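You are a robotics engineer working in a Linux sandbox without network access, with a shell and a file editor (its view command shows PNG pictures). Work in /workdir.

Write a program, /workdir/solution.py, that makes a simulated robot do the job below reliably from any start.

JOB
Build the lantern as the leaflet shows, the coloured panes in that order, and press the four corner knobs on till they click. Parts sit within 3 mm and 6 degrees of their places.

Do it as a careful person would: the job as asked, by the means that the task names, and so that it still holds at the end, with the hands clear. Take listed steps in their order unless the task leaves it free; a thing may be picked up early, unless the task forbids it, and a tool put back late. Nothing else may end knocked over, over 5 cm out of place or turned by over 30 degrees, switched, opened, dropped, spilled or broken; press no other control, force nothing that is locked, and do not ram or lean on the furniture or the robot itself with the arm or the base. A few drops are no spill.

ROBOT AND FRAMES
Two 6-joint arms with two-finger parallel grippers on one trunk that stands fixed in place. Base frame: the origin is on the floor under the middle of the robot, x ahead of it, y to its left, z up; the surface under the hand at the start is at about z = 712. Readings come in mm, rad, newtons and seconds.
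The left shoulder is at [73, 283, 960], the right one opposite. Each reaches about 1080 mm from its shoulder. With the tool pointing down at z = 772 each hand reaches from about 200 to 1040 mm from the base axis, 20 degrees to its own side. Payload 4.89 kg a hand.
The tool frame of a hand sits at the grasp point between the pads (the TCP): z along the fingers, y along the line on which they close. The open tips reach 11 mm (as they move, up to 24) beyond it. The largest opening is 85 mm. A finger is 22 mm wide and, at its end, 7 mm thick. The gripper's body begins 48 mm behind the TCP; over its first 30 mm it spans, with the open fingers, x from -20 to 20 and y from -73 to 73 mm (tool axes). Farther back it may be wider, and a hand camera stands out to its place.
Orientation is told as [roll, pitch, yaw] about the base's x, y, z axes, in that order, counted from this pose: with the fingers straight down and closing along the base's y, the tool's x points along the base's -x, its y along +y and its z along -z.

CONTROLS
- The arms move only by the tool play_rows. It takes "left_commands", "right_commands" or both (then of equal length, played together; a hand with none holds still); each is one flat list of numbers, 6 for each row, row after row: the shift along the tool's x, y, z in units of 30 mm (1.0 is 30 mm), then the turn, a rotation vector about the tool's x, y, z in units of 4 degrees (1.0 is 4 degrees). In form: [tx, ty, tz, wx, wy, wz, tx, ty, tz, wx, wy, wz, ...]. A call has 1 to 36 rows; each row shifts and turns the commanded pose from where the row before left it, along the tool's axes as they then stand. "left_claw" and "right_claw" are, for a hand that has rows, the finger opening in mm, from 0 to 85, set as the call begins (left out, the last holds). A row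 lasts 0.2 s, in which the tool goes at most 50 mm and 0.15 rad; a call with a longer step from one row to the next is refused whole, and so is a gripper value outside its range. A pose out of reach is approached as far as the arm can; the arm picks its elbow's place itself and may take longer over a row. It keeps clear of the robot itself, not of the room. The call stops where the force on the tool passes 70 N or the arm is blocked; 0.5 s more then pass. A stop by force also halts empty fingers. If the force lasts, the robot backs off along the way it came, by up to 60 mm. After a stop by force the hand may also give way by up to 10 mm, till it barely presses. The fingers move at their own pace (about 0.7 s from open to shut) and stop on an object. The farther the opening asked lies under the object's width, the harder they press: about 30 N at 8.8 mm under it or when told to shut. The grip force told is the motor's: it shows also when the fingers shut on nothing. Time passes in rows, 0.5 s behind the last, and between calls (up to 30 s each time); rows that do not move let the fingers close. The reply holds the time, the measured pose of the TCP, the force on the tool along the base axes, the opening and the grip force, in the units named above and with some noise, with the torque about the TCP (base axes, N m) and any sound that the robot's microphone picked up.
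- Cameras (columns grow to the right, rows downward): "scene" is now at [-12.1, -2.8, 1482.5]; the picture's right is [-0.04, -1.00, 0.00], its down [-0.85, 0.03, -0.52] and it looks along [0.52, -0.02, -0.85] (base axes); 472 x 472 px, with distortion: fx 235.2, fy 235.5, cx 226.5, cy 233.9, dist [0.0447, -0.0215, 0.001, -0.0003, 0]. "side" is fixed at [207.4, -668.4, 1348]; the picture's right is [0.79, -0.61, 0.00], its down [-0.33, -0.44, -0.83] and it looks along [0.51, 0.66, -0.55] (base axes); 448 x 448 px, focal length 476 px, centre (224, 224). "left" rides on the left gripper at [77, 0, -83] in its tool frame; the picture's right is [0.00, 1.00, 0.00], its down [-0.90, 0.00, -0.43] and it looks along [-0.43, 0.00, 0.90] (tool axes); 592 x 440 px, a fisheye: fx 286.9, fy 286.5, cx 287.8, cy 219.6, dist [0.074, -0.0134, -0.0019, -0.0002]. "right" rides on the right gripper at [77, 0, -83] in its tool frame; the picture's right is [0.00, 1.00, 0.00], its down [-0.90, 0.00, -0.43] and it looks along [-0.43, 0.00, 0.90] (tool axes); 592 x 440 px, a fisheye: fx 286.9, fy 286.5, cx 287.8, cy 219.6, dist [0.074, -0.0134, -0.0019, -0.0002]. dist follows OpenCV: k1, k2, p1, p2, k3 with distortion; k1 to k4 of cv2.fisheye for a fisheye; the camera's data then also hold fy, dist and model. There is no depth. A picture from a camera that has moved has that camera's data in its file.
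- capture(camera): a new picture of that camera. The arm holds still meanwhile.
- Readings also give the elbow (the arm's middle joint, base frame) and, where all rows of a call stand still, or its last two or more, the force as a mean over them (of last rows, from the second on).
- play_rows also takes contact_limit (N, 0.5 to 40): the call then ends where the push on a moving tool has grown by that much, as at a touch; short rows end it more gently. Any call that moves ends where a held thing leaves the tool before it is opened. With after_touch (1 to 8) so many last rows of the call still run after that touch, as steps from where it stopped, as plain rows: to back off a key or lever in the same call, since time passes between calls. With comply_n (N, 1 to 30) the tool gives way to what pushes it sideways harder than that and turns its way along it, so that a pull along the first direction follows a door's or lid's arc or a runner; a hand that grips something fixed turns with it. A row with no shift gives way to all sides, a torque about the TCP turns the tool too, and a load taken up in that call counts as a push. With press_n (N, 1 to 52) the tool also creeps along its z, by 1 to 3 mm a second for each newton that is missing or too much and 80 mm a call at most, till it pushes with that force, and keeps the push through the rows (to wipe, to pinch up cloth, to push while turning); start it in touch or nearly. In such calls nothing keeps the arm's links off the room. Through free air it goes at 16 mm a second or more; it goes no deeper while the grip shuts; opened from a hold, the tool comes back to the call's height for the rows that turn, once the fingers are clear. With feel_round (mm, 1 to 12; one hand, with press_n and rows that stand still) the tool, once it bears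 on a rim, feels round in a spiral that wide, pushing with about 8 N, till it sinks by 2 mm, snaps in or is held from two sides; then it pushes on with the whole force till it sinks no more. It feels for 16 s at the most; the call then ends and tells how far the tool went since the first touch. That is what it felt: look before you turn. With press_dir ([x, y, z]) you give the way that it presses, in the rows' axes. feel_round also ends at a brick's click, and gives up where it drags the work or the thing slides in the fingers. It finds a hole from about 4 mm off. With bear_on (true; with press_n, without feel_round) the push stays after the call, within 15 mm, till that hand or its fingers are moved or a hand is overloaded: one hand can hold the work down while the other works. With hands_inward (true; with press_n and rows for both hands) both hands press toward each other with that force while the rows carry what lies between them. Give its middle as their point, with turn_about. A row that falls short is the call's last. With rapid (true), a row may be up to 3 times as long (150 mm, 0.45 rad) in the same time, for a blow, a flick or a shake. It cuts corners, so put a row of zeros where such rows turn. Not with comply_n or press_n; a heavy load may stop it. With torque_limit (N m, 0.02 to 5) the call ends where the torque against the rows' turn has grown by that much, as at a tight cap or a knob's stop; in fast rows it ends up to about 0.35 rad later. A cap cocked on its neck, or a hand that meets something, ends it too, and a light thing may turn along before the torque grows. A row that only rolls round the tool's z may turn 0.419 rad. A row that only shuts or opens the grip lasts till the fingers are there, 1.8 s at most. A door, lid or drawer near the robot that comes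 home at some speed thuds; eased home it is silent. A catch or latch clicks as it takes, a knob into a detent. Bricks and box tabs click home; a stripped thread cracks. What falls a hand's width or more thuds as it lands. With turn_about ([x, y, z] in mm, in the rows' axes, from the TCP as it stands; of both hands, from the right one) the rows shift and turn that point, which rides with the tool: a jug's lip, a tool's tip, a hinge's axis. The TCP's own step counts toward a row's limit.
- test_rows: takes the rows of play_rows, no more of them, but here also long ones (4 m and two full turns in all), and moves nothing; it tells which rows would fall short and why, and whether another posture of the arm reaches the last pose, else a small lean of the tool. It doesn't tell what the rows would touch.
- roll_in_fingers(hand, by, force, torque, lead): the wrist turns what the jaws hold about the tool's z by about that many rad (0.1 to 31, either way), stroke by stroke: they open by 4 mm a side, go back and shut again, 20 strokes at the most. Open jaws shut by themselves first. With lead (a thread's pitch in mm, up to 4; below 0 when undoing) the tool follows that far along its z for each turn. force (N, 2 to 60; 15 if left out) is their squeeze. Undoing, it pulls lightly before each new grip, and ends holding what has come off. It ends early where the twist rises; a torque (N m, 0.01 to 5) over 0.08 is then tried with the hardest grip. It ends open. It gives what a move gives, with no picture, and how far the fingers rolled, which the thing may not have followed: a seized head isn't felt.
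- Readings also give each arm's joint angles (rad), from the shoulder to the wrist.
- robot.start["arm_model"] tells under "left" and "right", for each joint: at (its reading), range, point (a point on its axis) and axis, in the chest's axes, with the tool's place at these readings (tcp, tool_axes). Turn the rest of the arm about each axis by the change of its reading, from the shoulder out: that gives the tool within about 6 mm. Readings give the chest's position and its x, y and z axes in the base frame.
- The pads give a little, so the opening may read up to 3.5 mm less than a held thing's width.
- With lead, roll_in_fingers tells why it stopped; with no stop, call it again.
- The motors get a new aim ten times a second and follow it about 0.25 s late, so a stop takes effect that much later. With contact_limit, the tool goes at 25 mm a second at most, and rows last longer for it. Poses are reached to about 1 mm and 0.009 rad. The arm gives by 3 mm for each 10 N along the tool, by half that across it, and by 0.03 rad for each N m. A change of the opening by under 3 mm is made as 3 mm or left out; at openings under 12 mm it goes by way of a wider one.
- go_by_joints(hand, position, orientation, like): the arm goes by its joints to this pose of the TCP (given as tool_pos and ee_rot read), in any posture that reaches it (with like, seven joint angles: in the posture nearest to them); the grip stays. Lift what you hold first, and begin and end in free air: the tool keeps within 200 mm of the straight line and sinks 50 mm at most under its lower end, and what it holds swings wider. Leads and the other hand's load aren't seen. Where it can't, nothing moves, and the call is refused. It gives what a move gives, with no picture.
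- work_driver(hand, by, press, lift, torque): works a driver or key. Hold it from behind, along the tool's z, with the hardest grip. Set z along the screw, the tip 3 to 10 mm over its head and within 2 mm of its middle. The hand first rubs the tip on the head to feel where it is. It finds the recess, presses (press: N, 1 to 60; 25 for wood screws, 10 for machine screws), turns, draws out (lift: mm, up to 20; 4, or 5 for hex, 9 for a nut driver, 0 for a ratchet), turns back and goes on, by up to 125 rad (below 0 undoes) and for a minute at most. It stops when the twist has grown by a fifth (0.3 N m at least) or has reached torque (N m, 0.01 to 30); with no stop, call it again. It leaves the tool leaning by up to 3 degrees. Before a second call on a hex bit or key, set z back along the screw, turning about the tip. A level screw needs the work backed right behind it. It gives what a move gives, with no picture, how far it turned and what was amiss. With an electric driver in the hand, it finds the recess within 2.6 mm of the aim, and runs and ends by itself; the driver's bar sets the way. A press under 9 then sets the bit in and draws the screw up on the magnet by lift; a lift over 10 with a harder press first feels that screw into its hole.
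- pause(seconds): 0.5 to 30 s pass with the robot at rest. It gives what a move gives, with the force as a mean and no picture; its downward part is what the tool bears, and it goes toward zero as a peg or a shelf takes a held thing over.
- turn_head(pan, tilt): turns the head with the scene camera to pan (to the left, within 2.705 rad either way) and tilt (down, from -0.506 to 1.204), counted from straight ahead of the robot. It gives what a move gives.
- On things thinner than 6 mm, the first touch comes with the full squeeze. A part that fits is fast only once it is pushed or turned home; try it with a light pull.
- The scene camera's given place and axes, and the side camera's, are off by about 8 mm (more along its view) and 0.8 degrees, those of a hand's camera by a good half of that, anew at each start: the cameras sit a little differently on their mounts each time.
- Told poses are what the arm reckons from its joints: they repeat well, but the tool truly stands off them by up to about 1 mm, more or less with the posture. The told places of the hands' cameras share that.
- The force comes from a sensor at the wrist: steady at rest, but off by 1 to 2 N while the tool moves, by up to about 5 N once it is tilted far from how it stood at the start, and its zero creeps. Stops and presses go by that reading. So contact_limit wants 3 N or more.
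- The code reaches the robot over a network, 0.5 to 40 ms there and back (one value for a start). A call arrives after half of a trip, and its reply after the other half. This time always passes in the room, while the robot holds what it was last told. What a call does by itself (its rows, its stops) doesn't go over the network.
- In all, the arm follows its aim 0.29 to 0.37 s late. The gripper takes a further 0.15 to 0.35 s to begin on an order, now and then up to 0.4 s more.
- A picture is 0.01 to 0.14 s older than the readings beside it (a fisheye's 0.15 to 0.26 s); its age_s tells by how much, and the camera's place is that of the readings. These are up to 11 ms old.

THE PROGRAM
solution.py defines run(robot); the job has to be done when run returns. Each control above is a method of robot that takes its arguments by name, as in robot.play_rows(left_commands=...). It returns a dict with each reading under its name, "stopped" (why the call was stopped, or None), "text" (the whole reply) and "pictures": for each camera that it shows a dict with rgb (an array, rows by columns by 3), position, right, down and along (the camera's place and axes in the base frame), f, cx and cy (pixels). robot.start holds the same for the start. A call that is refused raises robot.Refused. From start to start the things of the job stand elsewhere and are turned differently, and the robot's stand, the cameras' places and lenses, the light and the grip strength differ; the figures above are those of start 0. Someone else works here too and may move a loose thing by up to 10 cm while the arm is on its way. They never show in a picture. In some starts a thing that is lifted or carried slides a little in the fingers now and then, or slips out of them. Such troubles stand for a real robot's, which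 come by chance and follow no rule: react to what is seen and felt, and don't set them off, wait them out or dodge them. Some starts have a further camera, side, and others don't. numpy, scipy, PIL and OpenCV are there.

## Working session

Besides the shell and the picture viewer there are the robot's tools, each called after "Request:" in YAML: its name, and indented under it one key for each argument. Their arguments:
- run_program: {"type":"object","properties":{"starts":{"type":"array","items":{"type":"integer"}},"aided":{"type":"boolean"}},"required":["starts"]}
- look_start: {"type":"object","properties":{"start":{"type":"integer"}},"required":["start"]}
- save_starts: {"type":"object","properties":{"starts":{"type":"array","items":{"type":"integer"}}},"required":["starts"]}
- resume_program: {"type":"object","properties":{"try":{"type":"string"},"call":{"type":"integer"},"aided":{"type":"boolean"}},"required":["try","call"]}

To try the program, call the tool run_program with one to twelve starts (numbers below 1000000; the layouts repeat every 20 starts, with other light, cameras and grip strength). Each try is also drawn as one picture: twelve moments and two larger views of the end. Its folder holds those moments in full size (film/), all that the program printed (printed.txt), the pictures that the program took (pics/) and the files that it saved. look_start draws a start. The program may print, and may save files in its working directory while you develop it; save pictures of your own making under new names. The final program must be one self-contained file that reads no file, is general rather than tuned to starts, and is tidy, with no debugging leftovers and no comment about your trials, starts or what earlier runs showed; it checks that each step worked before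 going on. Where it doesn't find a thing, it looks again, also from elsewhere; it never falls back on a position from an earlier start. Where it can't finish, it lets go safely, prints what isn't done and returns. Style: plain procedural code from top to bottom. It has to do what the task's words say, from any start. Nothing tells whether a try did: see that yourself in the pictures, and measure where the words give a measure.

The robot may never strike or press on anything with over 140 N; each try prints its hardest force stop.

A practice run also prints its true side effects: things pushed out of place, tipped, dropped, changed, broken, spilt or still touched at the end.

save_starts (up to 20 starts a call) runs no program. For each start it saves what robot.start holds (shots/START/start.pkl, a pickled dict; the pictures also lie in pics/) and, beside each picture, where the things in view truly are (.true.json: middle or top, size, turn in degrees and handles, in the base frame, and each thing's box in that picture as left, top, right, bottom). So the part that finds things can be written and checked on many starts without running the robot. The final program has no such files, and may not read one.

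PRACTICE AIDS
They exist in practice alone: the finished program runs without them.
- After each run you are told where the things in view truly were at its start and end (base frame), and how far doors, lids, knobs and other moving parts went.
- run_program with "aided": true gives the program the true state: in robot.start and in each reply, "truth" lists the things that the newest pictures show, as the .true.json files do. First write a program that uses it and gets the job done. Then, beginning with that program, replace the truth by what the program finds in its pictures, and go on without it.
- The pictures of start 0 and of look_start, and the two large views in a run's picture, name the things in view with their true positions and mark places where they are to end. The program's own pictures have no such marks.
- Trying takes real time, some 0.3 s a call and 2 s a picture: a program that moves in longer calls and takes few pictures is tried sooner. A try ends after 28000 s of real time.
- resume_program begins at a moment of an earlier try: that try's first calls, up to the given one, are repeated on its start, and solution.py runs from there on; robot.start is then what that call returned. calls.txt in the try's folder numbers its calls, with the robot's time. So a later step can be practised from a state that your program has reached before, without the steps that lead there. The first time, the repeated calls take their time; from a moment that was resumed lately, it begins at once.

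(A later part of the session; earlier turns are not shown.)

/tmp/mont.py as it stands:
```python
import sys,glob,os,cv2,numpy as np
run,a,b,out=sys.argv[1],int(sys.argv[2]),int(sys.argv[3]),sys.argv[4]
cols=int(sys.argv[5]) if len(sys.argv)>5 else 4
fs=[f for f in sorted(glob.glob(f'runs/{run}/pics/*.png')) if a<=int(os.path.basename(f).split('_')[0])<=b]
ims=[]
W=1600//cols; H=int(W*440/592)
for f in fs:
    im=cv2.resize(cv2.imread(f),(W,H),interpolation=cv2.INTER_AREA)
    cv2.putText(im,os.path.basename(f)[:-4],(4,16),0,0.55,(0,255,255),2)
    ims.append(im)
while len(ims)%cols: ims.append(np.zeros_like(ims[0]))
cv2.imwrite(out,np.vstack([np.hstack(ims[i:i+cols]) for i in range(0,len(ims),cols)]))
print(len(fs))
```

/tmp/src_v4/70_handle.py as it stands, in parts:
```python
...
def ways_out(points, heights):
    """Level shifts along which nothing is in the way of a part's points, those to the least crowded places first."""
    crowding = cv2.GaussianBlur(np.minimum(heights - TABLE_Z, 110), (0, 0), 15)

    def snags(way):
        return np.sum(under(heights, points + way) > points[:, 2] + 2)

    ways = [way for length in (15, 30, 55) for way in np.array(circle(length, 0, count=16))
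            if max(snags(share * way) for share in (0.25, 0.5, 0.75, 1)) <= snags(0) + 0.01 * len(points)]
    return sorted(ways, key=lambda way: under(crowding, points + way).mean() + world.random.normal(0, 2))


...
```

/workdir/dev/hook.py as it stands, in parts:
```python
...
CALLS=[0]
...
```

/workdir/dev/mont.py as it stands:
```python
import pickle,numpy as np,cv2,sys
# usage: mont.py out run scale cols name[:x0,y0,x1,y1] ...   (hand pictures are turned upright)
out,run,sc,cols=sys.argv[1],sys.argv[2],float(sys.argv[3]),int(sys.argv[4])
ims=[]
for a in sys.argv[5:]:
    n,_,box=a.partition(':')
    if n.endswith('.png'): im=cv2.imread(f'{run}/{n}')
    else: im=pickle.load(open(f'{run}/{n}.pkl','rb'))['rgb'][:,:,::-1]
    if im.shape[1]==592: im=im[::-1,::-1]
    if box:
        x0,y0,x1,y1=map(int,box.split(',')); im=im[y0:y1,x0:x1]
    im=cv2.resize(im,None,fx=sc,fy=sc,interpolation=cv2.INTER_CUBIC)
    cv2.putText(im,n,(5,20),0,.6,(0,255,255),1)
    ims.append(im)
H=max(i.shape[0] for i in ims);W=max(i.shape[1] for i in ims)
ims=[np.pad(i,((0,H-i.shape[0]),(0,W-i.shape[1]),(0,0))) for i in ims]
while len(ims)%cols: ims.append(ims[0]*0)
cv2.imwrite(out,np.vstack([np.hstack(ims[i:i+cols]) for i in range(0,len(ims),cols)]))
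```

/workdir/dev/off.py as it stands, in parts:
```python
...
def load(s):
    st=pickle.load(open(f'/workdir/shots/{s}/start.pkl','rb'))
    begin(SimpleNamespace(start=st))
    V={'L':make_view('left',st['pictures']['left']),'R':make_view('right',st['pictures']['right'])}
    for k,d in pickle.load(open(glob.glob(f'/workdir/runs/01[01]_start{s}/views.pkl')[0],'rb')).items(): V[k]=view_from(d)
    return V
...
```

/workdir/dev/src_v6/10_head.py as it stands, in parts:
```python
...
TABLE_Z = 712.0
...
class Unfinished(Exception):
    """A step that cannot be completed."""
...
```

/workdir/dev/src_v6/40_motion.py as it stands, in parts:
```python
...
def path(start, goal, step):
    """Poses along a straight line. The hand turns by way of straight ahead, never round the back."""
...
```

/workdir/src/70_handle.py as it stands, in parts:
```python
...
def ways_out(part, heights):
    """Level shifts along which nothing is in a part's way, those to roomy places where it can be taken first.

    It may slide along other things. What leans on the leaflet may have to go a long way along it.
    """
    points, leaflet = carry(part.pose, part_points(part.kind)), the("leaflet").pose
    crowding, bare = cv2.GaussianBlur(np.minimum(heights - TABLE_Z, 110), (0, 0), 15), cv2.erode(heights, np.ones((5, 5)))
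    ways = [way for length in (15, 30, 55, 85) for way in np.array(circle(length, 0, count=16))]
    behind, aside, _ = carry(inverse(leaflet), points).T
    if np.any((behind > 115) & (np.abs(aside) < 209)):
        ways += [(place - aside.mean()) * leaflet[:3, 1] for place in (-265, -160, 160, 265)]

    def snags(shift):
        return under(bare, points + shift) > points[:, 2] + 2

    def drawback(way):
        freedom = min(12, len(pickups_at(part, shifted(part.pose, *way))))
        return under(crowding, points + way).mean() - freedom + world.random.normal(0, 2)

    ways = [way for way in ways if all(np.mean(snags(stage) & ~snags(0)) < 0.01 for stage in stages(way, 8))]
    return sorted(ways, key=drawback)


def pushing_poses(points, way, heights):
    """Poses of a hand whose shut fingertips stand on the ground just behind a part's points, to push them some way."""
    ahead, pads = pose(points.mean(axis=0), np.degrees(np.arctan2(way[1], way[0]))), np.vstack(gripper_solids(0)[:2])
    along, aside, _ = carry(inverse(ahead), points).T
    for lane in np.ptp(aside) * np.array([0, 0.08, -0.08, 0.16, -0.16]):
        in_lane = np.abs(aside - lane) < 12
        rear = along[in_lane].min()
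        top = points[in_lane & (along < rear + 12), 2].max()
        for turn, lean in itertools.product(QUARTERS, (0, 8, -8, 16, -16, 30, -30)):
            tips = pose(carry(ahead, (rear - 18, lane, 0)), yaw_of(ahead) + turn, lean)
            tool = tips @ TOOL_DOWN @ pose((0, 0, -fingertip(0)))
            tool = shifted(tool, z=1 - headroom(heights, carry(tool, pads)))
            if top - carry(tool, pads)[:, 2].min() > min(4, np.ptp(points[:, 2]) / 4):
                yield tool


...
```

View /tmp/m143.png

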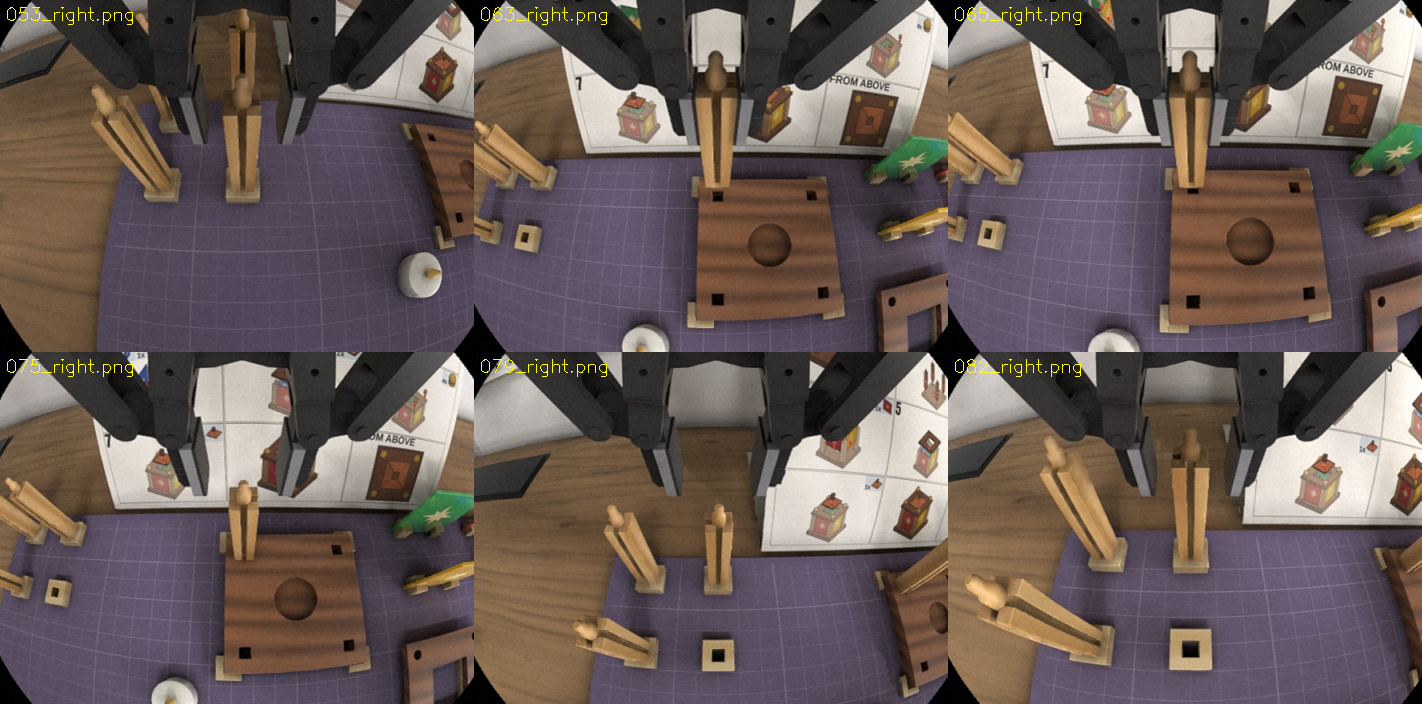

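```bash
cd /workdir && python3 dev/mont.py /tmp/m143b.png runs/074_start143/pics 0.8 3 092_right.png 098_right.png 100_right.png 102_right.png 115_right.png 117_right.png; sed -n 80,104p runs/074_start143/calls.txt
```

```text
80 162.8 s play_rows
81 162.8 s capture
82 165.7 s play_rows
83 165.7 s capture
84 182.5 s play_rows
85 184.9 s play_rows
86 186.7 s play_rows
87 190.6 s play_rows
88 191.4 s play_rows
89 194.6 s play_rows
90 195.4 s play_rows
91 196.9 s play_rows
92 198.5 s play_rows
93 201.6 s play_rows
94 201.6 s capture
95 204.4 s play_rows
96 204.4 s capture
97 207.3 s play_rows
98 207.3 s capture
99 224.2 s play_rows
100 227.3 s play_rows
101 229.1 s play_rows
102 232.9 s play_rows
103 233.8 s play_rows
104 236.0 s play_rows
```

View /tmp/m143b.png

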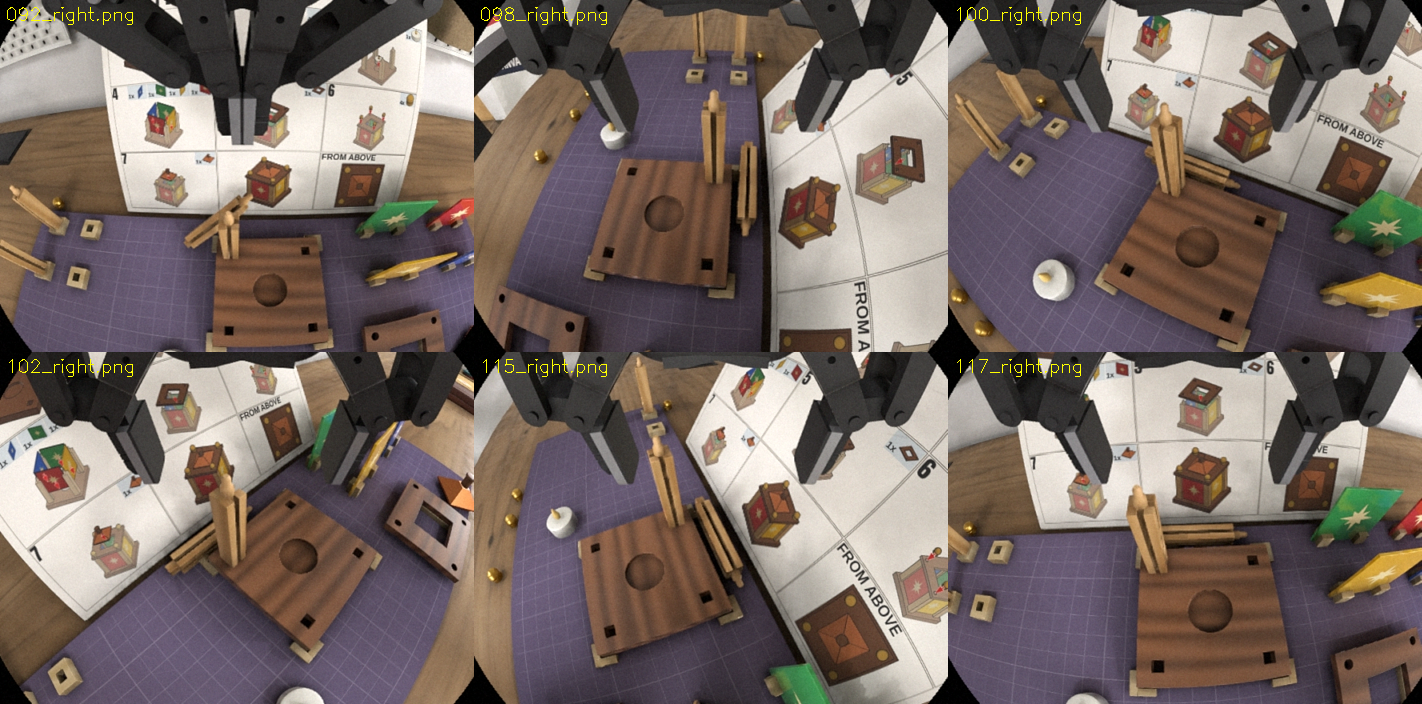

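```bash
cd /workdir && cat dev/build.sh dev/inject.py dev/hook.py; cat /tmp/seqC.py /tmp/seqD.py; cat src/80_steps.py
```

```text
#!/bin/bash
cd /workdir; cat src/[0-9]*.py "$@" > solution.py; python3 -m py_compile solution.py && wc -l solution.py
# dev only: lets parts fall somewhere on their way, to practise picking them up again
TRUTH=[[]]; RNG=[None]; DROPS=[0]
def look(hand):
    o=world.robot.capture(camera=hand); TRUTH[0]=o.get('truth',TRUTH[0])
    return make_view(hand,o['pictures'][hand])
def tell(name,near):
    key=name.replace(' pane',' resin').replace('light','tea light').replace('post','lantern post').replace('frame','top frame')
    T=TRUTH[0]; T=T.get('things',T) if isinstance(T,dict) else T
    c=[t for t in T if key in t['name']]
    if c:
        t=min(c,key=lambda t:np.linalg.norm(np.array(t['centre'])-near)); note('TRUE',name,t['centre'],t['yaw'],t['tilt'],'EST',near)
_look_again=look_again
def look_again(part):
    old=list(world.parts); _look_again(part)
    for p in parts_named(part.name):
        if all(p is not q for q in old): tell(p.name,centre_of(p)[:3,3]); note('   tilt',tilt_of(p.pose))
_bring=bring_over
def bring_over(part,grasp,fixture,seat,entry):
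    global go
    if RNG[0] is None: RNG[0]=np.random.default_rng(int(abs(world.robot.start['left_tool_pos'][0]*1000))+SALT)
    rng=RNG[0]
    if not fixture.built or hasattr(grasp,'tried') or DROPS[0]>=MAXD or rng.random()>PD[part.kind]:
        grasp.tried=True; return _bring(part,grasp,fixture,seat,entry)
    DROPS[0]+=1; hand=grasp.hand; legs=[]; _go=go
    go=lambda h,g,step=40.,**k: legs.append(g) or True
    travel(hand,shifted(fixture.pose@seat@grasp.tool,z=entry+34)); go=_go
    pts=[world.aim[hand]]+legs; dur=np.array([0.9+np.linalg.norm(a[:3,3]-b[:3,3])/170 for a,b in zip(pts,pts[1:])])
    t=rng.uniform(0,min(dur.sum(),TMAX)) if rng.random()>LATE else dur.sum()-rng.uniform(0.4,1.5)
    for a,b,d in zip(pts,pts[1:],dur):
        if t>=d: go(hand,b); t-=d
        else:
            ps=path(a,b,3); go(hand,ps[int(np.clip((t-.3)/(d-.5),0,1)*(len(ps)-1))]); break
    note('DROPPED',part.name,P(tool_of(hand)@part.pose),'B',P(fixture.pose)[:2])
    set_claw(hand,min(85,grasp.grip.width+5),4); set_claw(hand,grasp.grip.shut,4)
    return False

# ---- dev hooks
import pickle, os, time, traceback
np.set_printoptions(precision=2,suppress=True,linewidth=200)
LOG=open('log.txt','w')
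CALLS=[0]
def note(*a):
    print(f"[{CALLS[0]}]",*[round(float(x),2) if isinstance(x,(float,np.floating)) else [round(float(y),2) for y in x] if isinstance(x,list) and x and isinstance(x[0],(float,np.floating)) else x for x in a],file=LOG,flush=True)
def P(T):
    r,p,y=Rotation.from_matrix(T[:3,:3]).as_euler('xyz',degrees=True); return np.round(np.r_[T[:3,3],r,p,y],1)
def D(a,b):
    s=step_between(a,b); return np.round(np.r_[s[:3],np.degrees(s[3:])],2)
def state():
    st={k:v for k,v in vars(world).items() if k not in('robot','reply')}
    for p in world.parts:
        if p.grasp is not None: p.grasp.views=None; p.grasp.grip=SimpleNamespace(**p.grasp.grip._asdict()) if hasattr(p.grasp.grip,'_asdict') else p.grasp.grip
    return st
def keep(name,view):
    v=SimpleNamespace(**{**vars(view),'image':None,'flow':None,'hues':None,'tints':{}})
    pickle.dump((v,state()),open(f"k{CALLS[0]:03d}_{name.replace(' ','_')}.pkl",'wb'))
def mark(name):
    note('MARK',name,'t',world.reply['t'],'cpu',round(time.process_time()))
    pickle.dump(state(),open(f'state_{name}.pkl','wb'))
class Spy:
    def __init__(s,r): s.r=r; s.start=r.start; s.Refused=r.Refused
    def __getattr__(s,n):
        f=getattr(s.r,n)
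        def g(**k):
            CALLS[0]+=1
            o=f(**k)
            extra={a:b for a,b in o.items() if a not in s.start and not any(w in a for w in('joints allow','mean force','mean torque','stopped','text','stops so far'))}
            if n!='capture' and (extra or (o['stopped'] and 'contact_limit' not in k)): note('  !!',str(o['stopped'])[:150],str(extra)[:200])
            return o
        return g
_run=run
def run(robot):
    robot=Spy(robot)
    if 'RESUME' in globals():
        world.robot,world.reply=robot,robot.start
        vars(world).update(pickle.loads(RESUME)); CALLS[0]=RESUME_CALL
        resumed()
    else: _run(robot)
SALT=7; MAXD=5; TMAX=4.5; PD=dict(post=0.25,light=0.25,pane=0.4,frame=0.35,knob=0.15,roof=0.25)
LATE=0.15
SALT=11; MAXD=3; TMAX=4.5; PD=dict(post=0.0,light=0.0,pane=0.65,frame=0,knob=0,roof=0)
LATE=0.1; STOP='red'
_mark=mark
def mark(name):
    _mark(name)
    if name==STOP: raise Unfinished('test done')
clear_hands=lambda:None
_inspect=inspect
def inspect(*a,**k):
    if CALLS[0]>900: raise Unfinished('test too long')
    _inspect(*a,**k)
# ---------------------------------------------------------------- the leaflet's steps

PANE_SIDES = {"blue pane": 0, "green pane": -90, "yellow pane": 180, "red pane": 90}
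FRAME_TOP = POST_HEIGHT + FRAME_HEIGHT


def vacant(seats, name):
    taken = [part.pose for part in built_parts() if part.name == name]
    return [seat for seat in seats if all(apart(the("base").pose @ seat, place) > 20 for place in taken)]


def read_grooves(posts):
    """A close look at some posts from three sides, to see which way their grooves face."""
    posts = [post for post in posts if not post.studied]
    if not posts:
        return
    middle = np.mean([post.pose[:3, 3] for post in posts], axis=0) + (0, 0, 50)
    hand = nearest_hand(middle)
    views = [view for yaw in (60, 0, -60) if (view := look_at(hand, middle, yaw, 880, 12, yaw, 24))]
    for i, view in enumerate(views): keep(f'groove{i}', view)
    for post in 2 * posts if views else ():
        post.studied = measure_loose(views, post, 5) and turn_to_grooves(views, post)


def next_post(posts):
    """Pairs posts and corners so that all can be reached with the grooves facing inwards; far corners go first."""
    read_grooves(posts)
    for post in posts:
        read_grooves([post])
    seats = vacant([pose((x, y, 0), 90 * quarter) for quarter, (x, y) in enumerate(CORNERS)], "post")
    plans = [[plan(post, [the("base").pose @ seat]) for seat in seats] for post in posts]
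    costs = np.array([[option.cost if option else 1e3 for option in row] for row in plans])
    pairs = zip(*linear_sum_assignment(costs))
    _, _, post, seat = min((costs[i, j] == 1e3, 0.1 * posts[i].pose[0, 3] - seats[j][0, 3], i, j) for i, j in pairs)
    return posts[post], [seats[seat]]


def next_knob(knobs):
    """The knob farthest from the robot, while there are still most corners to choose from."""
    corners = vacant([pose((x, y, FRAME_TOP)) for x, y in CORNERS], "knob")
    seats = [seat for corner in corners for seat in turns_of(corner, ALL_ROUND)]
    return max(knobs, key=lambda knob: knob.pose[0, 3]), seats


def only(seat, turns):
    return lambda parts: (parts[0], turns_of(seat, turns))


STEPS = {
    "post": next_post,
    "light": only(pose((0, 0, -4)), ALL_ROUND),
    **{name: only(pose(yaw=side) @ pose((0, CORNER, 0)), HALVES) for name, side in PANE_SIDES.items()},
    "frame": only(pose((0, 0, POST_HEIGHT)), QUARTERS),
    "knob": next_knob,
    "roof": only(pose((0, 0, FRAME_TOP)), QUARTERS),
}


def left_over():
    return Counter(KIT) - Counter(part.name for part in built_parts())


def build():
    """Always does the first step that is not done. The posts are checked once more before the panes go in."""
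    for _ in range(2 * sum(KIT.values())):
        if name := next((name for name in STEPS if name in left_over()), None):
            install(name, STEPS[name])
            mark(name.split()[0])
            if name in ("post", "light") and "post" not in left_over():
                check_posts()


def look_over():
    """A last look at the lantern from both sides. A part that fails to show where it should counts as not built in."""
    middle, parts = carry(the("base").pose, (0, 0, 80)), built_parts()
    scores = [[] for _ in parts]
    for hand, yaw in zip(HANDS, (-50, 50)):
        if view := look_at(hand, middle, yaw, 930, 15, yaw, 24):
            measure_fixture(view, the("base"))
            for part, seen in zip(parts, scores):
                if len(outline(view, part, world.parts)[0]) > 60:
                    seen.append(match([view], part, world.parts))
    note('final', [(part.name[:4], np.round(seen, 2).tolist()) for part, seen in zip(parts, scores)])
    for part, seen in zip(parts, scores):
        part.built = max(seen, default=1.0) > 0.2


def clear_hands():
    """Sets down what is still held and takes both hands out to the sides."""
    world.bumps = 0
    for part in filter(None, map(held_by, HANDS)):
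        put_aside(part, part.grasp)
    for hand in HANDS if parts_named("base") else ():
        park(hand)


def run(robot):
    begin(robot)
    try:
        survey()
        mark('survey')
        build()
        look_over()
    except (Unfinished, robot.Refused) as reason:
        print("Stopped:", reason)
        note('UNFINISHED', reason)
    try:
        clear_hands()
    except (Unfinished, robot.Refused) as reason:
        print("The hands are not clear:", reason)
    if left_over():
        print("Not built in:", ", ".join(f"{count} x {name}" for name, count in left_over().items()))
    else:
        print("The lantern is built.")
```

```bash
cd /workdir && cat dev/replay.py; cat dev/off.py; cat dev/resume3.sh; cat runs/074_start142/pics/063_*.json | head -30
```

```text
"""re-runs the survey's perception on a run's recorded pictures"""
exec(open('/workdir/dev/off.py').read())
def recorded(run):
    fs=sorted(glob.glob(f'/workdir/runs/{run}/pics/*.png'),key=lambda f:int(os.path.basename(f).split('_')[0]))
    calls=[int(l.split()[0]) for l in open(f'/workdir/runs/{run}/calls.txt') if l.split() and l.split()[-1]=='capture']
    return {c:os.path.basename(f)[:-4] for c,f in zip(calls,fs[len(fs)-len(calls):])}
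def resurvey(run):
    global look,go,move,travel,call_up,search
    s=int(run.split('start')[1]); st=pickle.load(open(f'/workdir/shots/{s%20}/start.pkl','rb')); begin(SimpleNamespace(start=st))
    for h in HANDS:
        d=f'/workdir/runs/{run}/pics/000_{h}'; st['pictures'][h]=dict(json.load(open(d+'.json')),rgb=cv2.imread(d+'.png')[:,:,::-1].copy())
    R=recorded(run); it=iter(R.values())
    look=lambda hand: pic(run,next(it))
    go=move=travel=lambda *a,**k: True
    call_up=search=lambda *a: None
    survey()
    return R
import glob,pickle,json,os,sys,time
for _f in sorted(glob.glob('/workdir/src/[0-9]*.py')): exec(compile(open(_f).read(),_f,'exec'))
def note(*a): pass
def keep(*a): pass
np.set_printoptions(precision=2,suppress=True,linewidth=170)
STARTS=[0,3,5,6,10,11,13,18,19]
def truth(s):
    th={}
    for f in glob.glob(f'/workdir/shots/{s%20}/pics/*.true.json'):
        for t in json.load(open(f))['things']: th[(t['name'],tuple(t['centre']))]=t
    return list(th.values())
def true_of(s,name): return [t for t in truth(s) if name in t['name']]
def true_B(s):
    f=true_of(s,'frame')[0]['centre']; return np.array([f[0]+115,f[1]+170,734.])
def view_from(d):
    world.reply=dict(world.reply); world.reply[d['hand']+'_width']=d['width']
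    return make_view(d['hand'],d['pic'])
def load(s):
    st=pickle.load(open(f'/workdir/shots/{s}/start.pkl','rb'))
    begin(SimpleNamespace(start=st))
    V={'L':make_view('left',st['pictures']['left']),'R':make_view('right',st['pictures']['right'])}
    for k,d in pickle.load(open(glob.glob(f'/workdir/runs/01[01]_start{s}/views.pkl')[0],'rb')).items(): V[k]=view_from(d)
    return V
def draw(view,parts,others=(),sc=3,box=None,fingers=False,text='',gain=1.0,pad=15):
    px=[project(view,carry(place_in(view,p),outline(view,p,others)[0])) for p in parts]
    allp=np.vstack(px) if px else np.zeros((0,2))
    if box is None: box=[*(allp.min(0)-pad),*(allp.max(0)+pad)] if len(allp) else [0,0,592,440]
    x0,y0,x1,y1=[int(v) for v in np.clip(box,0,[592,440,592,440])]
    im=cv2.resize(np.clip(view.image[y0:y1,x0:x1,::-1]*gain,0,255).astype(np.uint8),None,fx=sc,fy=sc,interpolation=cv2.INTER_CUBIC)
    f=lambda p:tuple(np.round((p-(x0,y0)+.5)*sc-.5).astype(int).tolist())
    for q,c in zip(px,itertools.cycle([(0,255,0),(255,255,0),(255,0,255)])):
        for p in q: cv2.circle(im,f(p),0 if sc<4 else 1,c,-1)
    if fingers:
        for s_ in view.fingers:
            h=cv2.convexHull(project(view,carry(view.tool,s_.corners)).astype(np.float32))[:,0]
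            cv2.polylines(im,[np.array([f(p) for p in h])],True,(0,0,255),1)
    im=np.ascontiguousarray(im[::-1,::-1]); cv2.putText(im,text,(3,14),0,.5,(0,255,255),1)
    return im
def sheet(ims,cols,out='/workdir/view/a.png',maxw=1900):
    H=max(i.shape[0] for i in ims);W=max(i.shape[1] for i in ims)
    ims=[np.pad(i,((0,H-i.shape[0]),(0,W-i.shape[1]),(0,0))) for i in ims]
    while len(ims)%cols: ims.append(ims[0]*0)
    im=np.vstack([np.hstack(ims[i:i+cols]) for i in range(0,len(ims),cols)])
    if im.shape[1]>maxw: im=cv2.resize(im,None,fx=maxw/im.shape[1],fy=maxw/im.shape[1],interpolation=cv2.INTER_AREA)
    cv2.imwrite(out,im)
def P(T):
    r,p,y=Rotation.from_matrix(T[:3,:3]).as_euler('xyz',degrees=True); return np.round(np.r_[T[:3,3],r,p,y],2)
def D(a,b):
    s=step_between(a,b); return np.round(np.r_[s[:3],np.degrees(s[3:])],2)
def load_cal(s):
    V=load(s); m=pickle.load(open('/workdir/dev/mounts.pkl','rb'))
    for h in HANDS: world.mount[h]=m[s,h]
    return V
def old(f,hand,width=85.2):
    p=pickle.load(open('/workdir/runs/'+f+'.pkl','rb'))
    return view_from(dict(hand=hand,pic=p,width=width))
def hand_of(f):
    p=pickle.load(open('/workdir/runs/'+f+'.pkl','rb')); return 'left' if abs(p['cx']-287.8)<.05 and abs(p['f']-286.9)<.05 and abs(p['cy']-219.6)<.05 else '?'
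def kept(f):
    v,st=pickle.load(open(f if f.startswith('/') else glob.glob('/workdir/runs/'+f+'*')[0],'rb'))
    vars(world).update(st)
    if 'holders' in st:
        for p in list(world.parts):
            p.holder=None
            if p.kind in HOLDERS and not p.hand and (p.kind=='base' or not p.built): p.holder=holder_of(p)
    world.board_colour={k:(np.exp(c)-4 if c.max()<7 else c) for k,c in getattr(world,"board_colour",{}).items()}; world.grey=getattr(world,"grey",None) or {h:np.log([62.,61,59]) for h in HANDS}; world.misses=getattr(world,"misses",[]); develop(v); v.tints={}; return v
def refinger(v,w): v.fingers=[solid(s) for s in gripper_solids(w)]
def grasp_of(part):
    best=min(grasps_of(part.kind),key=lambda g:np.linalg.norm(step_between(inverse(g[2]),part.pose)*[.1,.1,.1,57,57,57])+.01*g[0])
    return SimpleNamespace(centre=best[1],tool=best[2],hand=part.hand)
def loud():
    global note
    def note(*a): print(*[round(float(x),2) if isinstance(x,(float,np.floating)) else np.round(x,2) if isinstance(x,list) else x for x in a])
def pic(run,name):
    d=f'/workdir/runs/{run}/pics/{name}'; p=json.load(open(d+'.json')); p['rgb']=cv2.imread(d+'.png')[:,:,::-1].copy()
    return view_from(dict(hand=name.split('_')[1],pic=p,width=85.2))
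def begin_run(run):
    """world for a run, from the start pickle of its layout"""
    s=int(run.split('start')[1]); st=pickle.load(open(f'/workdir/shots/{s%20}/start.pkl','rb')); begin(SimpleNamespace(start=st))
    names=sorted(os.path.basename(f)[:-4] for f in glob.glob(f'/workdir/runs/{run}/pics/*.png') if 'left' in f or 'right' in f)
    return [pic(run,n) for n in names[:6]]
_kept=kept
def kept(f):
    v=_kept(f); world.setbacks=getattr(world,'setbacks',0); world.random=np.random.default_rng(0)
    for p in world.parts:
        if not hasattr(p,'studied'): p.studied=getattr(p,'grooves_read',False)
    return v
_kept2=kept
def kept(f):
    v=_kept2(f)
    if not parts_named('leaflet'): world.parts.insert(0,new_part('leaflet',upright(the('base').pose)))
    return v
#!/bin/bash
# usage: resume3.sh run_dir state_pickle call 'python to run first' [seq]; goes on with the build from a saved state
cd /workdir
python3 - "$@" <<'P' > /tmp/r.py
import pickle,sys
run,f,call,first=sys.argv[1:5]; seq=sys.argv[5] if len(sys.argv)>5 else '/tmp/seq0.py'
st=pickle.load(open(f'runs/{run}/{f}','rb')); st=st[1] if isinstance(st,tuple) else st
print(open('dev/hook.py').read()); print(open('dev/inject.py').read()); print(open(seq).read())
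print("RESUME =",repr(pickle.dumps(st))); print("RESUME_CALL =",call)
print(f'''
begin=lambda robot:None
def survey():
    {first}
def resumed(): _run(world.robot)
''')
P
dev/build.sh /tmp/r.py
{"position": [674.9, -197.7, 942.2], "right": [-0.0021, 1.0, -0.0004], "down": [0.9021, 0.0021, 0.4313], "along": [0.4313, 0.0006, -0.9021], "f": 286.9, "cx": 287.8, "cy": 219.6, "fy": 286.5, "dist": [0.074, -0.0134, -0.0019, -0.0002], "model": "fisheye", "age_s": 0.244}
```

```bash
cd /workdir && cat src/10_head.py src/60_survey.py
```

```text
"""Builds the lantern kit in the leaflet's order: posts, tea light, panes, top frame, knobs, roof.

Parts are found by colour in the hand cameras' pictures and measured by fitting their edges.
Each one is taken, measured again in the fingers together with its seat, eased in by touch and
checked. Lengths are in mm, angles in degrees, and poses are 4 x 4 matrices in the base frame.
"""
import itertools
from collections import Counter, namedtuple
from functools import lru_cache
from types import SimpleNamespace

import cv2
import numpy as np
from scipy.optimize import least_squares, linear_sum_assignment
from scipy.spatial import ConvexHull, cKDTree
from scipy.spatial.transform import Rotation

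HANDS = ("left", "right")
TABLE_Z = 712.0
BOARD_Z = TABLE_Z + 6.0
UP_HIGH = BOARD_Z + 85          # a loose part whose middle is higher than this lies on top of the lantern
TOOL_DOWN = np.diag([-1.0, 1.0, -1.0, 1.0])
ROW_UNITS = np.array([30.0] * 3 + [np.radians(4)] * 3)
WRIST_TO_TOOL, WRIST_OFFSET, WRIST_LINK = 242.0, 134.0, 100.0
WRIST_ROLL = 155.0              # usable turn of the last joint, either way
MAX_STRETCH = 795.0             # shoulder to wrist with the elbow still well bent
SHOULDER_ROOM = 285.0           # a wrist stays this far from either shoulder's upright axis
TRUNK_ROOM = 210.0              # and this far ahead of the trunk's
MOUNT_SPREAD = np.r_[4.0, 4.0, 7.0, np.radians([1.0, 1.0, 1.0])]

world = SimpleNamespace()


class Unfinished(Exception):
    """A step that cannot be completed."""


# ---------------------------------------------------------------- poses

def pose(position=(0, 0, 0), yaw=0.0, pitch=0.0, roll=0.0):
    matrix = np.eye(4)
    matrix[:3, :3] = Rotation.from_euler("xyz", [roll, pitch, yaw], degrees=True).as_matrix()
    matrix[:3, 3] = position
    return matrix


def small_move(step):
    """The pose for a shift and a rotation vector in radians."""
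    matrix = np.eye(4)
    matrix[:3, :3] = Rotation.from_rotvec(step[3:]).as_matrix()
    matrix[:3, 3] = step[:3]
    return matrix


def step_between(a, b):
    """Shift and rotation vector from pose a to pose b, in the axes of a."""
    change = inverse(a) @ b
    return np.r_[change[:3, 3], Rotation.from_matrix(change[:3, :3]).as_rotvec()]


def inverse(matrix):
    return np.linalg.inv(matrix)


def carry(matrix, points):
    return np.asarray(points, float) @ matrix[:3, :3].T + matrix[:3, 3]


def carry_each(matrices, points):
    return points @ matrices[:, :3, :3].transpose(0, 2, 1) + matrices[:, None, :3, 3]


def shifted(matrix, x=0.0, y=0.0, z=0.0):
    result = matrix.copy()
    result[:3, 3] += (x, y, z)
    return result


def at_height(matrix, z):
    return shifted(matrix, z=z - matrix[2, 3])


def unit(vectors):
    return vectors / (np.linalg.norm(vectors, axis=-1, keepdims=True) + 1e-12)


def wrap(angle, period=360.0):
    return (angle + period / 2) % period - period / 2


def yaw_of(matrix):
    return np.degrees(np.arctan2(-matrix[0, 1], matrix[1, 1]))


def tilt_of(matrix):
    return np.degrees(np.arccos(np.clip(matrix[2, 2], -1, 1)))


def apart(a, b):
    """Level distance between two poses."""
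    return float(np.hypot(*(a[:2, 3] - b[:2, 3])))


def upright(matrix):
    return pose(matrix[:3, 3], yaw_of(matrix))


def turns_of(matrix, turns):
    return [matrix @ pose(yaw=turn) for turn in turns]


# ---------------------------------------------------------------- getting to know the table

OVERVIEWS = ((20, 1000, 0), (-30, 975, 55), (110, 975, 0), (40, 975, -45))


def begin(robot):
    world.robot, world.reply, world.parts, world.sounds = robot, robot.start, [], ""
    world.bumps, world.setbacks, world.misses, world.random = 0, 0, [], np.random.default_rng(0)
    world.aim, world.shoulder, world.told_mount, world.mount = {}, {}, {}, {}
    world.grey, world.board_colour = {}, {}
    for hand in HANDS:
        world.aim[hand] = tool_of(hand)
        world.shoulder[hand] = np.add(robot.start["chest position"], robot.start["arm_model"][hand]["point"][0])
        world.told_mount[hand] = inverse(tool_of(hand)) @ camera_pose(robot.start["pictures"][hand])
        world.mount[hand] = world.told_mount[hand]


def find_board(views):
    """Finds the board that the kit is laid out on; tells whether the pictures show it."""
    found = patches(views, "board", (0,), (pose((650, 0, 0)), np.array([400, 750])))
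    if not found or found[0][1][0] < 250 or found[0][1][1] < 80:
        return False
    world.board = pose(found[0][0][:3, 3], wrap(yaw_of(found[0][0]) + 90, 180))
    return True


def find_base(views):
    """Looks for the base in each picture alone, as the cameras do not yet agree. Unlike the frame, it has no window."""
    adopt([(score * tint_share([view], part), part)
           for view in views for score, part in candidates([view], "base", work_area())], 0.5)


def measure_board(views):
    board = new_part("board", world.board)
    best_pose(views, board, [board.pose], shifts(spread_of(12, 2), spread_of(12, 2)))
    fit(views, [loose([board], (5, 5, 0.1, 0.01, 0.01, 1))], spans=(4, 3, 2, 2))
    note('board', P(world.board), P(board.pose), match(views, board))
    world.board = board.pose


def work_area():
    """The board and a wide margin round it."""
    return world.board @ pose((-10, 0, 0)), BOARD + (150, 160)


def overview(back=20.0, height=1000.0, swing=0.0):
    """Pictures of the whole board from high up, two by each hand."""
    views = []
    for hand, aside in (("left", 150), ("right", -260), ("left", 350), ("right", -50)):
        place = pose(world.board[:3, 3] + (-back, aside, 0), swing if hand == "left" else -swing) @ TOOL_DOWN
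        if go(hand, at_height(place, height), claw=85, rest=1):
            views.append(look(hand))
    return views


def calibrate(hand, far_views):
    """Finds how the camera really sits on the hand, from pictures of the base at different attitudes."""
    base = the("base")
    ahead = bearing(hand, base.pose[:3, 3])
    stances = ((0, 0, ahead), (ahead + 70, 12, ahead), (ahead, 22, ahead + 60), (ahead, 22, ahead - 60),
               (ahead - 70, 12, ahead))
    views = [look_at(hand, base.pose[:3, 3], yaw, 875, lean, towards, 22) for yaw, lean, towards in stances]
    views, seen = [view for view in views if view], []
    for view in views:
        guess = new_part("base", base.pose)
        best_pose([view], guess, [base.pose], shifts(spread_of(20, 2), spread_of(20, 2), spread_of(16, 4)))
        fit([view], [loose([guess], (10, 10, 10, 2, 2, 3))])
        if match([view], guess) > 0.5:
            seen.append((view, inverse(eye(view)) @ guess.pose))
    if len(seen) < 3:
        raise Unfinished(f"the {hand} camera could not be calibrated on the base")

    def disagreement(steps):
        place, mount = base.pose @ small_move(steps[:6]), world.told_mount[hand] @ small_move(steps[6:])
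        gaps = [step_between(place, view.tool @ mount @ relative) * (1, 1, 1, 60, 60, 60) for view, relative in seen]
        return np.concatenate([*gaps, 0.3 * steps[6:] / MOUNT_SPREAD])

    steps = least_squares(disagreement, np.zeros(12), loss="soft_l1").x
    base.pose, world.mount[hand] = base.pose @ small_move(steps[:6]), world.told_mount[hand] @ small_move(steps[6:])
    views = [view for view, _ in seen] + [view for view in far_views if view.hand == hand]
    level = at_height(upright(base.pose), BOARD_Z + BASE_HEIGHT)
    groups = [loose([base], (5, 5, 1, 0.2, 0.2, 2), level), loose([new_part("pads", np.eye(4), hand)], [1e-3] * 6)]
    fit(views, groups, spans=(5, 5, 4, 3, 2, 2), mount_too=True)
    note('calibrated', hand, len(seen), D(world.told_mount[hand], world.mount[hand]), P(base.pose))
    return views[:1]


def survey():
    """Finds the board, calibrates both cameras on the base and finds the parts."""
    views = [make_view(hand, world.robot.start["pictures"][hand]) for hand in HANDS]
    for x in (None, 550, 700):
        for hand, y in (("left", 200), ("right", -300)) if x else ():
            move(hand, pose((x, y, 1050)) @ TOOL_DOWN, rest=1)
            views.append(look(hand))
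        if find_board(views):
            break
    else:
        raise Unfinished("the board is not in sight")
    for stance in OVERVIEWS:
        views += overview(*stance)
        find_board(views)
        find_base(views)
        if parts_named("base"):
            break
    else:
        raise Unfinished("the lantern's base is not in sight")
    base = the("base")
    base.built = True
    world.parts.append(new_part("leaflet", upright(base.pose)))
    for hand in HANDS[::-1]:
        views += calibrate(hand, views)
        base.holder.pose = the("leaflet").pose = upright(base.pose)
    find_board(views)
    measure_board(views)
    for name in KIT:
        add_missing(name, views)
    for name in KIT:
        search(name)


def add_missing(name, views):
    if is_missing(name):
        adopt(candidates(views, name, (world.board, BOARD - 8) if name == "post" else work_area()), 0.27)


def nearest_hand(point):
    return min(HANDS, key=lambda hand: np.linalg.norm(point - world.shoulder[hand]))


def inspect(name, place, doubted=None, again=True):
    """Looks closely, from three sides, at a place where a part may lie in any attitude.

    A known part that is in doubt counts as an obstacle until the pictures are taken, and is forgotten then.
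    """
    floor = lantern_top() if place[2, 3] > UP_HIGH else BOARD_Z
    spot = at_height(place, np.clip(place[2, 3], floor + 10, floor + 30))[:3, 3]
    hand, height = nearest_hand(spot), floor + (152 if name.split()[-1] in HOLDERS else 127)
    yaws = bearing(hand, spot) + world.random.uniform(-20, 20) + np.array([70, 0, -70])
    views = [view for yaw in yaws if (view := look_at(hand, spot, yaw, height, 8, yaw, 24))]
    world.parts = [part for part in world.parts if part is not doubted]
    known = len(parts_named(name))
    for i, view in enumerate(views): keep(f'{name}_i{i}', view)
    if len(views) > 1:
        find_close(views, name, (pose(spot, yaw_of(world.board)), np.array([130, 130])))
    for part in parts_named(name)[known:]:
        if again and has_fallen(part) and apart(centre_of(part), place) > 55:
            inspect(name, centre_of(part), part, False)


def search(name):
    """Looks over the table, from ever different places, until all parts of a name are known."""
    for stance in OVERVIEWS:
        if is_missing(name):
            for hand in HANDS:
                call_up(hand)
            views = overview(*stance)
            for i, view in enumerate(views): keep(f'{name}_o{i}', view)
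            for other in KIT:
                add_missing(other, views)
            for place, _ in stray_patches(views, name, work_area())[:5]:
                if is_missing(name):
                    inspect(name, place)


def look_again(part):
    """Looks for a part that may no longer be where it was known to be, first round that place."""
    inspect(part.name, centre_of(part), part)
    search(part.name)
```

```bash
cd /workdir && cat > /tmp/slips.py <<'E'
import glob,json,os,sys,numpy as np
from scipy.spatial.transform import Rotation as R
for d in sorted(glob.glob('/workdir/runs/*_start1[0-9][0-9]')):
    if len(sys.argv)>1 and not os.path.basename(d).startswith(sys.argv[1]): continue
    fs=sorted(glob.glob(d+'/pics/*.json'),key=lambda f:int(os.path.basename(f).split('_')[0]))
    ev=[]
    for f in fs:
        if 'true' in f or not('left' in f or 'right' in f): continue
        p=json.load(open(f)); r,dn,a=[np.array(p[k]) for k in('right','down','along')]
        z=-0.4313*dn+0.9021*a; x=-0.9021*dn-0.4313*a
        tcp=np.array(p['position'])-77*x+83*z; tilt=np.degrees(np.arccos(min(1,-z[2])))
        if abs(tilt-8)<0.6 and min(abs(tcp[2]-h) for h in(845,870,875,900,905,930))<2.5: ev.append(os.path.basename(f)[:3])
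    n=sum(1 for _ in open(d+'/calls.txt'))
    print(os.path.basename(d),n,len(fs),' '.join(ev[:14]),'|',open(d+'/printed.txt').read()[:40].replace('\n',' '))
E
python3 /tmp/slips.py
```

```text
034_start100 451 0  | The lantern is built. 
034_start101 448 0  | The lantern is built. 
034_start102 460 0  | The lantern is built. 
034_start103 494 0  | The lantern is built. 
034_start104 470 0  | The lantern is built. 
034_start105 459 0  | The lantern is built. 
034_start106 545 0  | The lantern is built. 
034_start107 445 0  | The lantern is built. 
034_start108 509 0  | The lantern is built. 
034_start109 463 0  | The lantern is built. 
035_start106 898 0  | Stopped: a knob would not go into its pl
036_start106 271 0  | start [603.3 -97.4 900.1] [-0.1  0.3 -0.
037_start106 227 0  | 378.3 [610.1, -218.7, 809.5] [0.007, 0.0
038_start106 218 0  | 359.5 [447.2, 500.6, 998.4] [0.002, -0.0
039_start106 229 0  | start [652.8 -48.4 899.4] [ 0.3 -0.3 -0.
040_start106 113 0  | 190.6 [448.9, 500.5, 998.6] [-0.002, -0.
041_start106 119 0  | start 182.8 [556.   -2.8 858.6] [ 0.2  0
042_start106 114 0  | start 189.0 [558.   -2.5 825.2] [-0.4 -0
043_start106 2519 352 291 293 295 412 414 416 531 533 535 652 654 656 774 895 | Stopped: an arm keeps meeting something 
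044_start106 500 75  | The lantern is built. 
045_start106 737 117 290 292 294 324 326 328 368 370 372 506 508 510 | The lantern is built. 
046_start110 916 234 337 339 341 371 373 375 403 405 407 413 416 418 431 433 | The lantern is built. 
046_start111 463 107  | The lantern is built. 
046_start112 464 104  | The lantern is built. 
046_start113 463 106  | The lantern is built. 
046_start114 482 107  | The lantern is built. 
046_start115 504 116 364 366 368 391 393 395 | The lantern is built. 
046_start116 483 108  | The lantern is built. 
046_start117 450 105  | The lantern is built. 
046_start118 451 104  | The lantern is built. 
046_start119 543 129 361 365 391 393 416 418 420 526 528 530 | The lantern is built. 
048_start106 493 68  | The lantern is built. 
049_start120 725 157 153 155 158 182 184 186 189 191 193 219 221 223 385 387 | The lantern is built. 
049_start121 452 100  | The lantern is built. 
049_start122 462 100  | The lantern is built. 
049_start123 490 102 027 216 | The lantern is built. 
049_start124 862 316 066 069 071 099 101 103 133 135 138 225 227 229 264 266 | Stopped: a post would not go into its pl
049_start125 448 100 164 | The lantern is built. 
049_start126 514 112 197 200 202 223 225 228 | The lantern is built. 
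049_start127 499 108  | The lantern is built. 
049_start128 448 100 168 | The lantern is built. 
049_start129 529 119 080 083 085 114 117 119 | The lantern is built. 
051_start124 244 2 269 279 | left [370.6 286.9 804.8   6.8 -44.8 -54.
052_start124 1635 1 270 | Stopped: probe Not built in: 1 x frame, 
053_start124 795 102 270 276 278 281 288 290 292 299 301 310 312 314 344 346 | The lantern is built. 
055_start124 325 21 270 297 299 302 | Stopped: posts done Not built in: 1 x fr
056_start130 450 100  | The lantern is built. 
056_start131 478 103 420 422 | The lantern is built. 
056_start132 387 162 101 104 182 184 186 195 200 209 211 213 222 224 226 235 | Stopped: a post would not go into its pl
056_start133 486 107 188 214 216 218 | The lantern is built. 
056_start134 459 100  | The lantern is built. 
056_start135 466 100  | The lantern is built. 
056_start136 617 134 128 130 132 315 317 319 412 414 416 636 638 640 | The lantern is built. 
056_start137 448 100  | The lantern is built. 
056_start138 8 8  | Stopped: the board is not in sight Not b
056_start139 545 122 187 191 193 367 369 371 394 396 399 421 423 425 | The lantern is built. 
062_start132 507 75 203 205 207 | The lantern is built. 
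063_start136 368 119 252 254 256 259 261 263 276 279 282 284 286 297 299 301 | Stopped: a green pane would not go into 
063_start138 614 137 131 133 136 398 400 402 595 597 599 | The lantern is built. 
064_start136 237 3  | Stopped: test Not built in: 1 x frame, 1
074_start140 448 100  | The lantern is built. 
074_start141 454 100  | The lantern is built. 
074_start142 486 102  | The lantern is built. 
074_start143 384 96 027 098 100 102 115 117 120 133 135 137 150 152 154 165 | Stopped: a post would not go into its pl
074_start144 470 100  | The lantern is built. 
074_start145 442 100  | The lantern is built. 
074_start146 471 100  | The lantern is built. 
074_start147 461 104  | The lantern is built. 
074_start148 446 101 172 | The lantern is built. 
074_start149 454 100  | The lantern is built. 
```

```bash
cd /workdir && python3 - <<'E'
import re
p='src/70_handle.py'; s=open(p).read()
old='''    crowding, bare = cv2.GaussianBlur(np.minimum(heights - TABLE_Z, 110), (0, 0), 15), cv2.erode(heights, np.ones((5, 5)))
'''
new='''    crowding = cv2.GaussianBlur(np.minimum(heights - TABLE_Z, 110), (0, 0), 15)
    bare = cv2.erode(heights, np.ones((5, 5)))
'''
assert old in s; s=s.replace(old,new)
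old='(0, 8, -8, 16, -16, 30, -30)):'; assert old in s
s=s.replace(old,'(0, 8, -8, 16, -16, 30, -30, 45, -45)):')
open(p,'w').write(s)
E
(timeout 560 python3 /tmp/w4.py src 1 > /tmp/a1.txt 2>&1 &) ; timeout 560 python3 /tmp/w4.py src 2 > /tmp/a2.txt 2>&1; sleep 5; cat /tmp/a1.txt /tmp/a2.txt
```

```text
src 1 [83. 58.] -5 OK 128 [] 1
src 0 [89. 49.] -9 OK 79 [] 1
src 1 [86. -8.] -2 OK 36 [[0.0, 55.0]] 11
src 2 [85. 46.] 7 STUCK 0 [[0.0, -15.0], [0.0, -15.0], [0.0, -15.0], 'none'] 40
src 3 [90. 52.] -10 OK 70 [] 1
src 3 [ 84. -40.] -4 STUCK 0 ['none'] 11
src 2 [ 92. -56.] -4 STUCK 0 [[0.0, -30.0], 'none'] 17
src 0 [ 87. -62.] 5 OK 10 [] 1
src 2 [83. 24.] 9 STUCK 0 [[0.0, -15.0], 'none'] 12
src 3 [90. 63.] -4 OK 8 [] 1
src 2 [88. 66.] 6 STUCK 0 [[0.0, -55.0], [0.0, -15.0], 'none'] 24
src 3 [88. 59.] 8 STUCK 0 [[0.0, -15.0], [0.0, -30.0], 'none'] 25
```

```bash
cd /workdir && cat > /tmp/stopL.py <<'E'
STOP='light'
_mark=mark
def mark(name):
    _mark(name)
    if name==STOP: raise Unfinished('test done')
clear_hands=lambda:None
_inspect=inspect
def inspect(*a,**k):
    if CALLS[0]>600: raise Unfinished('test too long')
    _inspect(*a,**k)
E
dev/build.sh dev/hook.py /tmp/stopL.py
```

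```text
2319 solution.py
```

Request:
run_program:
  starts: [143]

```text
start 143: the program ran to its end; ended at 302 s after 174 calls; force stops 0; side effects: none; picture: runs/076_start143/film.png
truly, at the start (base frame, mm): grooved lantern post middle [825.0, 130.0, 778.0], turned -90.0 degrees; grooved lantern post middle [825.0, 60.0, 778.0], turned -90.0 degrees; grooved lantern post middle [750.0, 130.0, 778.0], turned 0.0 degrees; grooved lantern post middle [750.0, 60.0, 778.0], turned 0.0 degrees; red resin pane middle [829.0, -505.0, 763.0], turned -90.0 degrees; yellow resin pane middle [759.0, -370.0, 763.0], turned -90.0 degrees; green resin pane middle [829.0, -370.0, 763.0], turned -90.0 degrees; blue resin pane middle [759.0, -505.0, 763.0], turned -90.0 degrees; battery tea light middle [662.0, -91.0, 736.0], turned 157.0 degrees; lantern top frame middle [640.0, -370.0, 730.0], turned -90.0 degrees; copper lantern roof middle [611.0, -493.0, 744.0], turned -56.0 degrees; corner knob middle [869.0, 156.0, 722.0], turned 13.0 degrees; corner knob middle [563.0, -40.0, 722.0], turned -178.0 degrees; corner knob middle [564.0, 17.0, 722.0], turned 40.0 degrees; corner knob middle [543.0, -128.0, 722.0], turned -117.0 degrees; lantern project board middle [715.0, -200.0, 724.0], turned -90.0 degrees
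truly, at the end (base frame, mm): grooved lantern post middle [707.0, -154.0, 782.0], turned 91.0 degrees; grooved lantern post middle [802.0, -247.0, 782.0], turned -90.0 degrees; grooved lantern post middle [708.0, -248.0, 782.0], turned -180.0 degrees; grooved lantern post middle [801.0, -153.0, 782.0], turned 0.0 degrees; red resin pane middle [829.0, -505.0, 763.0], turned -90.0 degrees; yellow resin pane middle [759.0, -370.0, 763.0], turned -90.0 degrees; green resin pane middle [829.0, -370.0, 763.0], turned -90.0 degrees; blue resin pane middle [759.0, -505.0, 763.0], turned -90.0 degrees; battery tea light middle [756.0, -200.0, 747.0], turned 155.0 degrees; lantern top frame middle [640.0, -370.0, 730.0], turned -90.0 degrees; copper lantern roof middle [611.0, -493.0, 744.0], turned -56.0 degrees; corner knob middle [869.0, 156.0, 722.0], turned 13.0 degrees; corner knob middle [563.0, -40.0, 722.0], turned -178.0 degrees; corner knob middle [564.0, 17.0, 722.0], turned 40.0 degrees; corner knob middle [543.0, -128.0, 722.0], turned -117.0 degrees; lantern base middle [755.0, -200.0, 726.0], turned -90.0 degrees
truly, parts that move: left desk unit top drawer slides from 0 (shut) to 313 (open) mm: 0 at the start, 0 to 0 on the way, 0 at the end
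Stopped: test done
Not built in: 1 x frame, 1 x blue pane, 1 x green pane, 1 x yellow pane, 1 x red pane, 1 x roof, 4 x knob
```

```bash
cd /workdir && grep -nE "LOST|shove|NOWAY|AGAIN|relay|MARK|take" runs/076_start143/log.txt | cut -c1-200; ls runs/076_start143/*.pkl | wc -l; md5sum solution.py dev/final_v6.py
```

```text
20:[30] MARK survey t 48.8 cpu 26
37:[36] take post right 0.5 [749.9  59.5 810.9   0.    0.    0.3] -> [ 802.4 -152.8  814.6    0.     0.1    0. ]
51:[65] MARK post t 131.8 cpu 37
52:[65] take post right 4.1 [823.4  59.  812.5  -0.  -10.   -0.1] -> [ 801.1 -247.9  816.1   -0.   -10.     0. ]
64:[91] MARK post t 169.9 cpu 42
65:[91] take post right 2.8 [749.9 128.1 812.3   0.  -10.   90.2] -> [ 707.6 -246.8  816.4   -0.1  -10.   -89.5]
77:[118] MARK post t 211.6 cpu 45
78:[118] take post left 1.7 [825.1 128.9 811.1   0.    0.   90.5] -> [ 707.1 -153.5  814.9   -0.     0.1  -89.7]
92:[147] MARK post t 260.7 cpu 48
98:[149] take light right 0.4 [661.9 -91.5 747.8   0.    0.    1.1] -> [ 754.8 -200.9  758.3    0.1    0.1    0.5]
109:[174] MARK light t 302.3 cpu 51
33
71308ee1fbd3663cb7b5c5db8a24dc55  solution.py
8ca032d666b765e3eccae4303ee353dd  dev/final_v6.py
```

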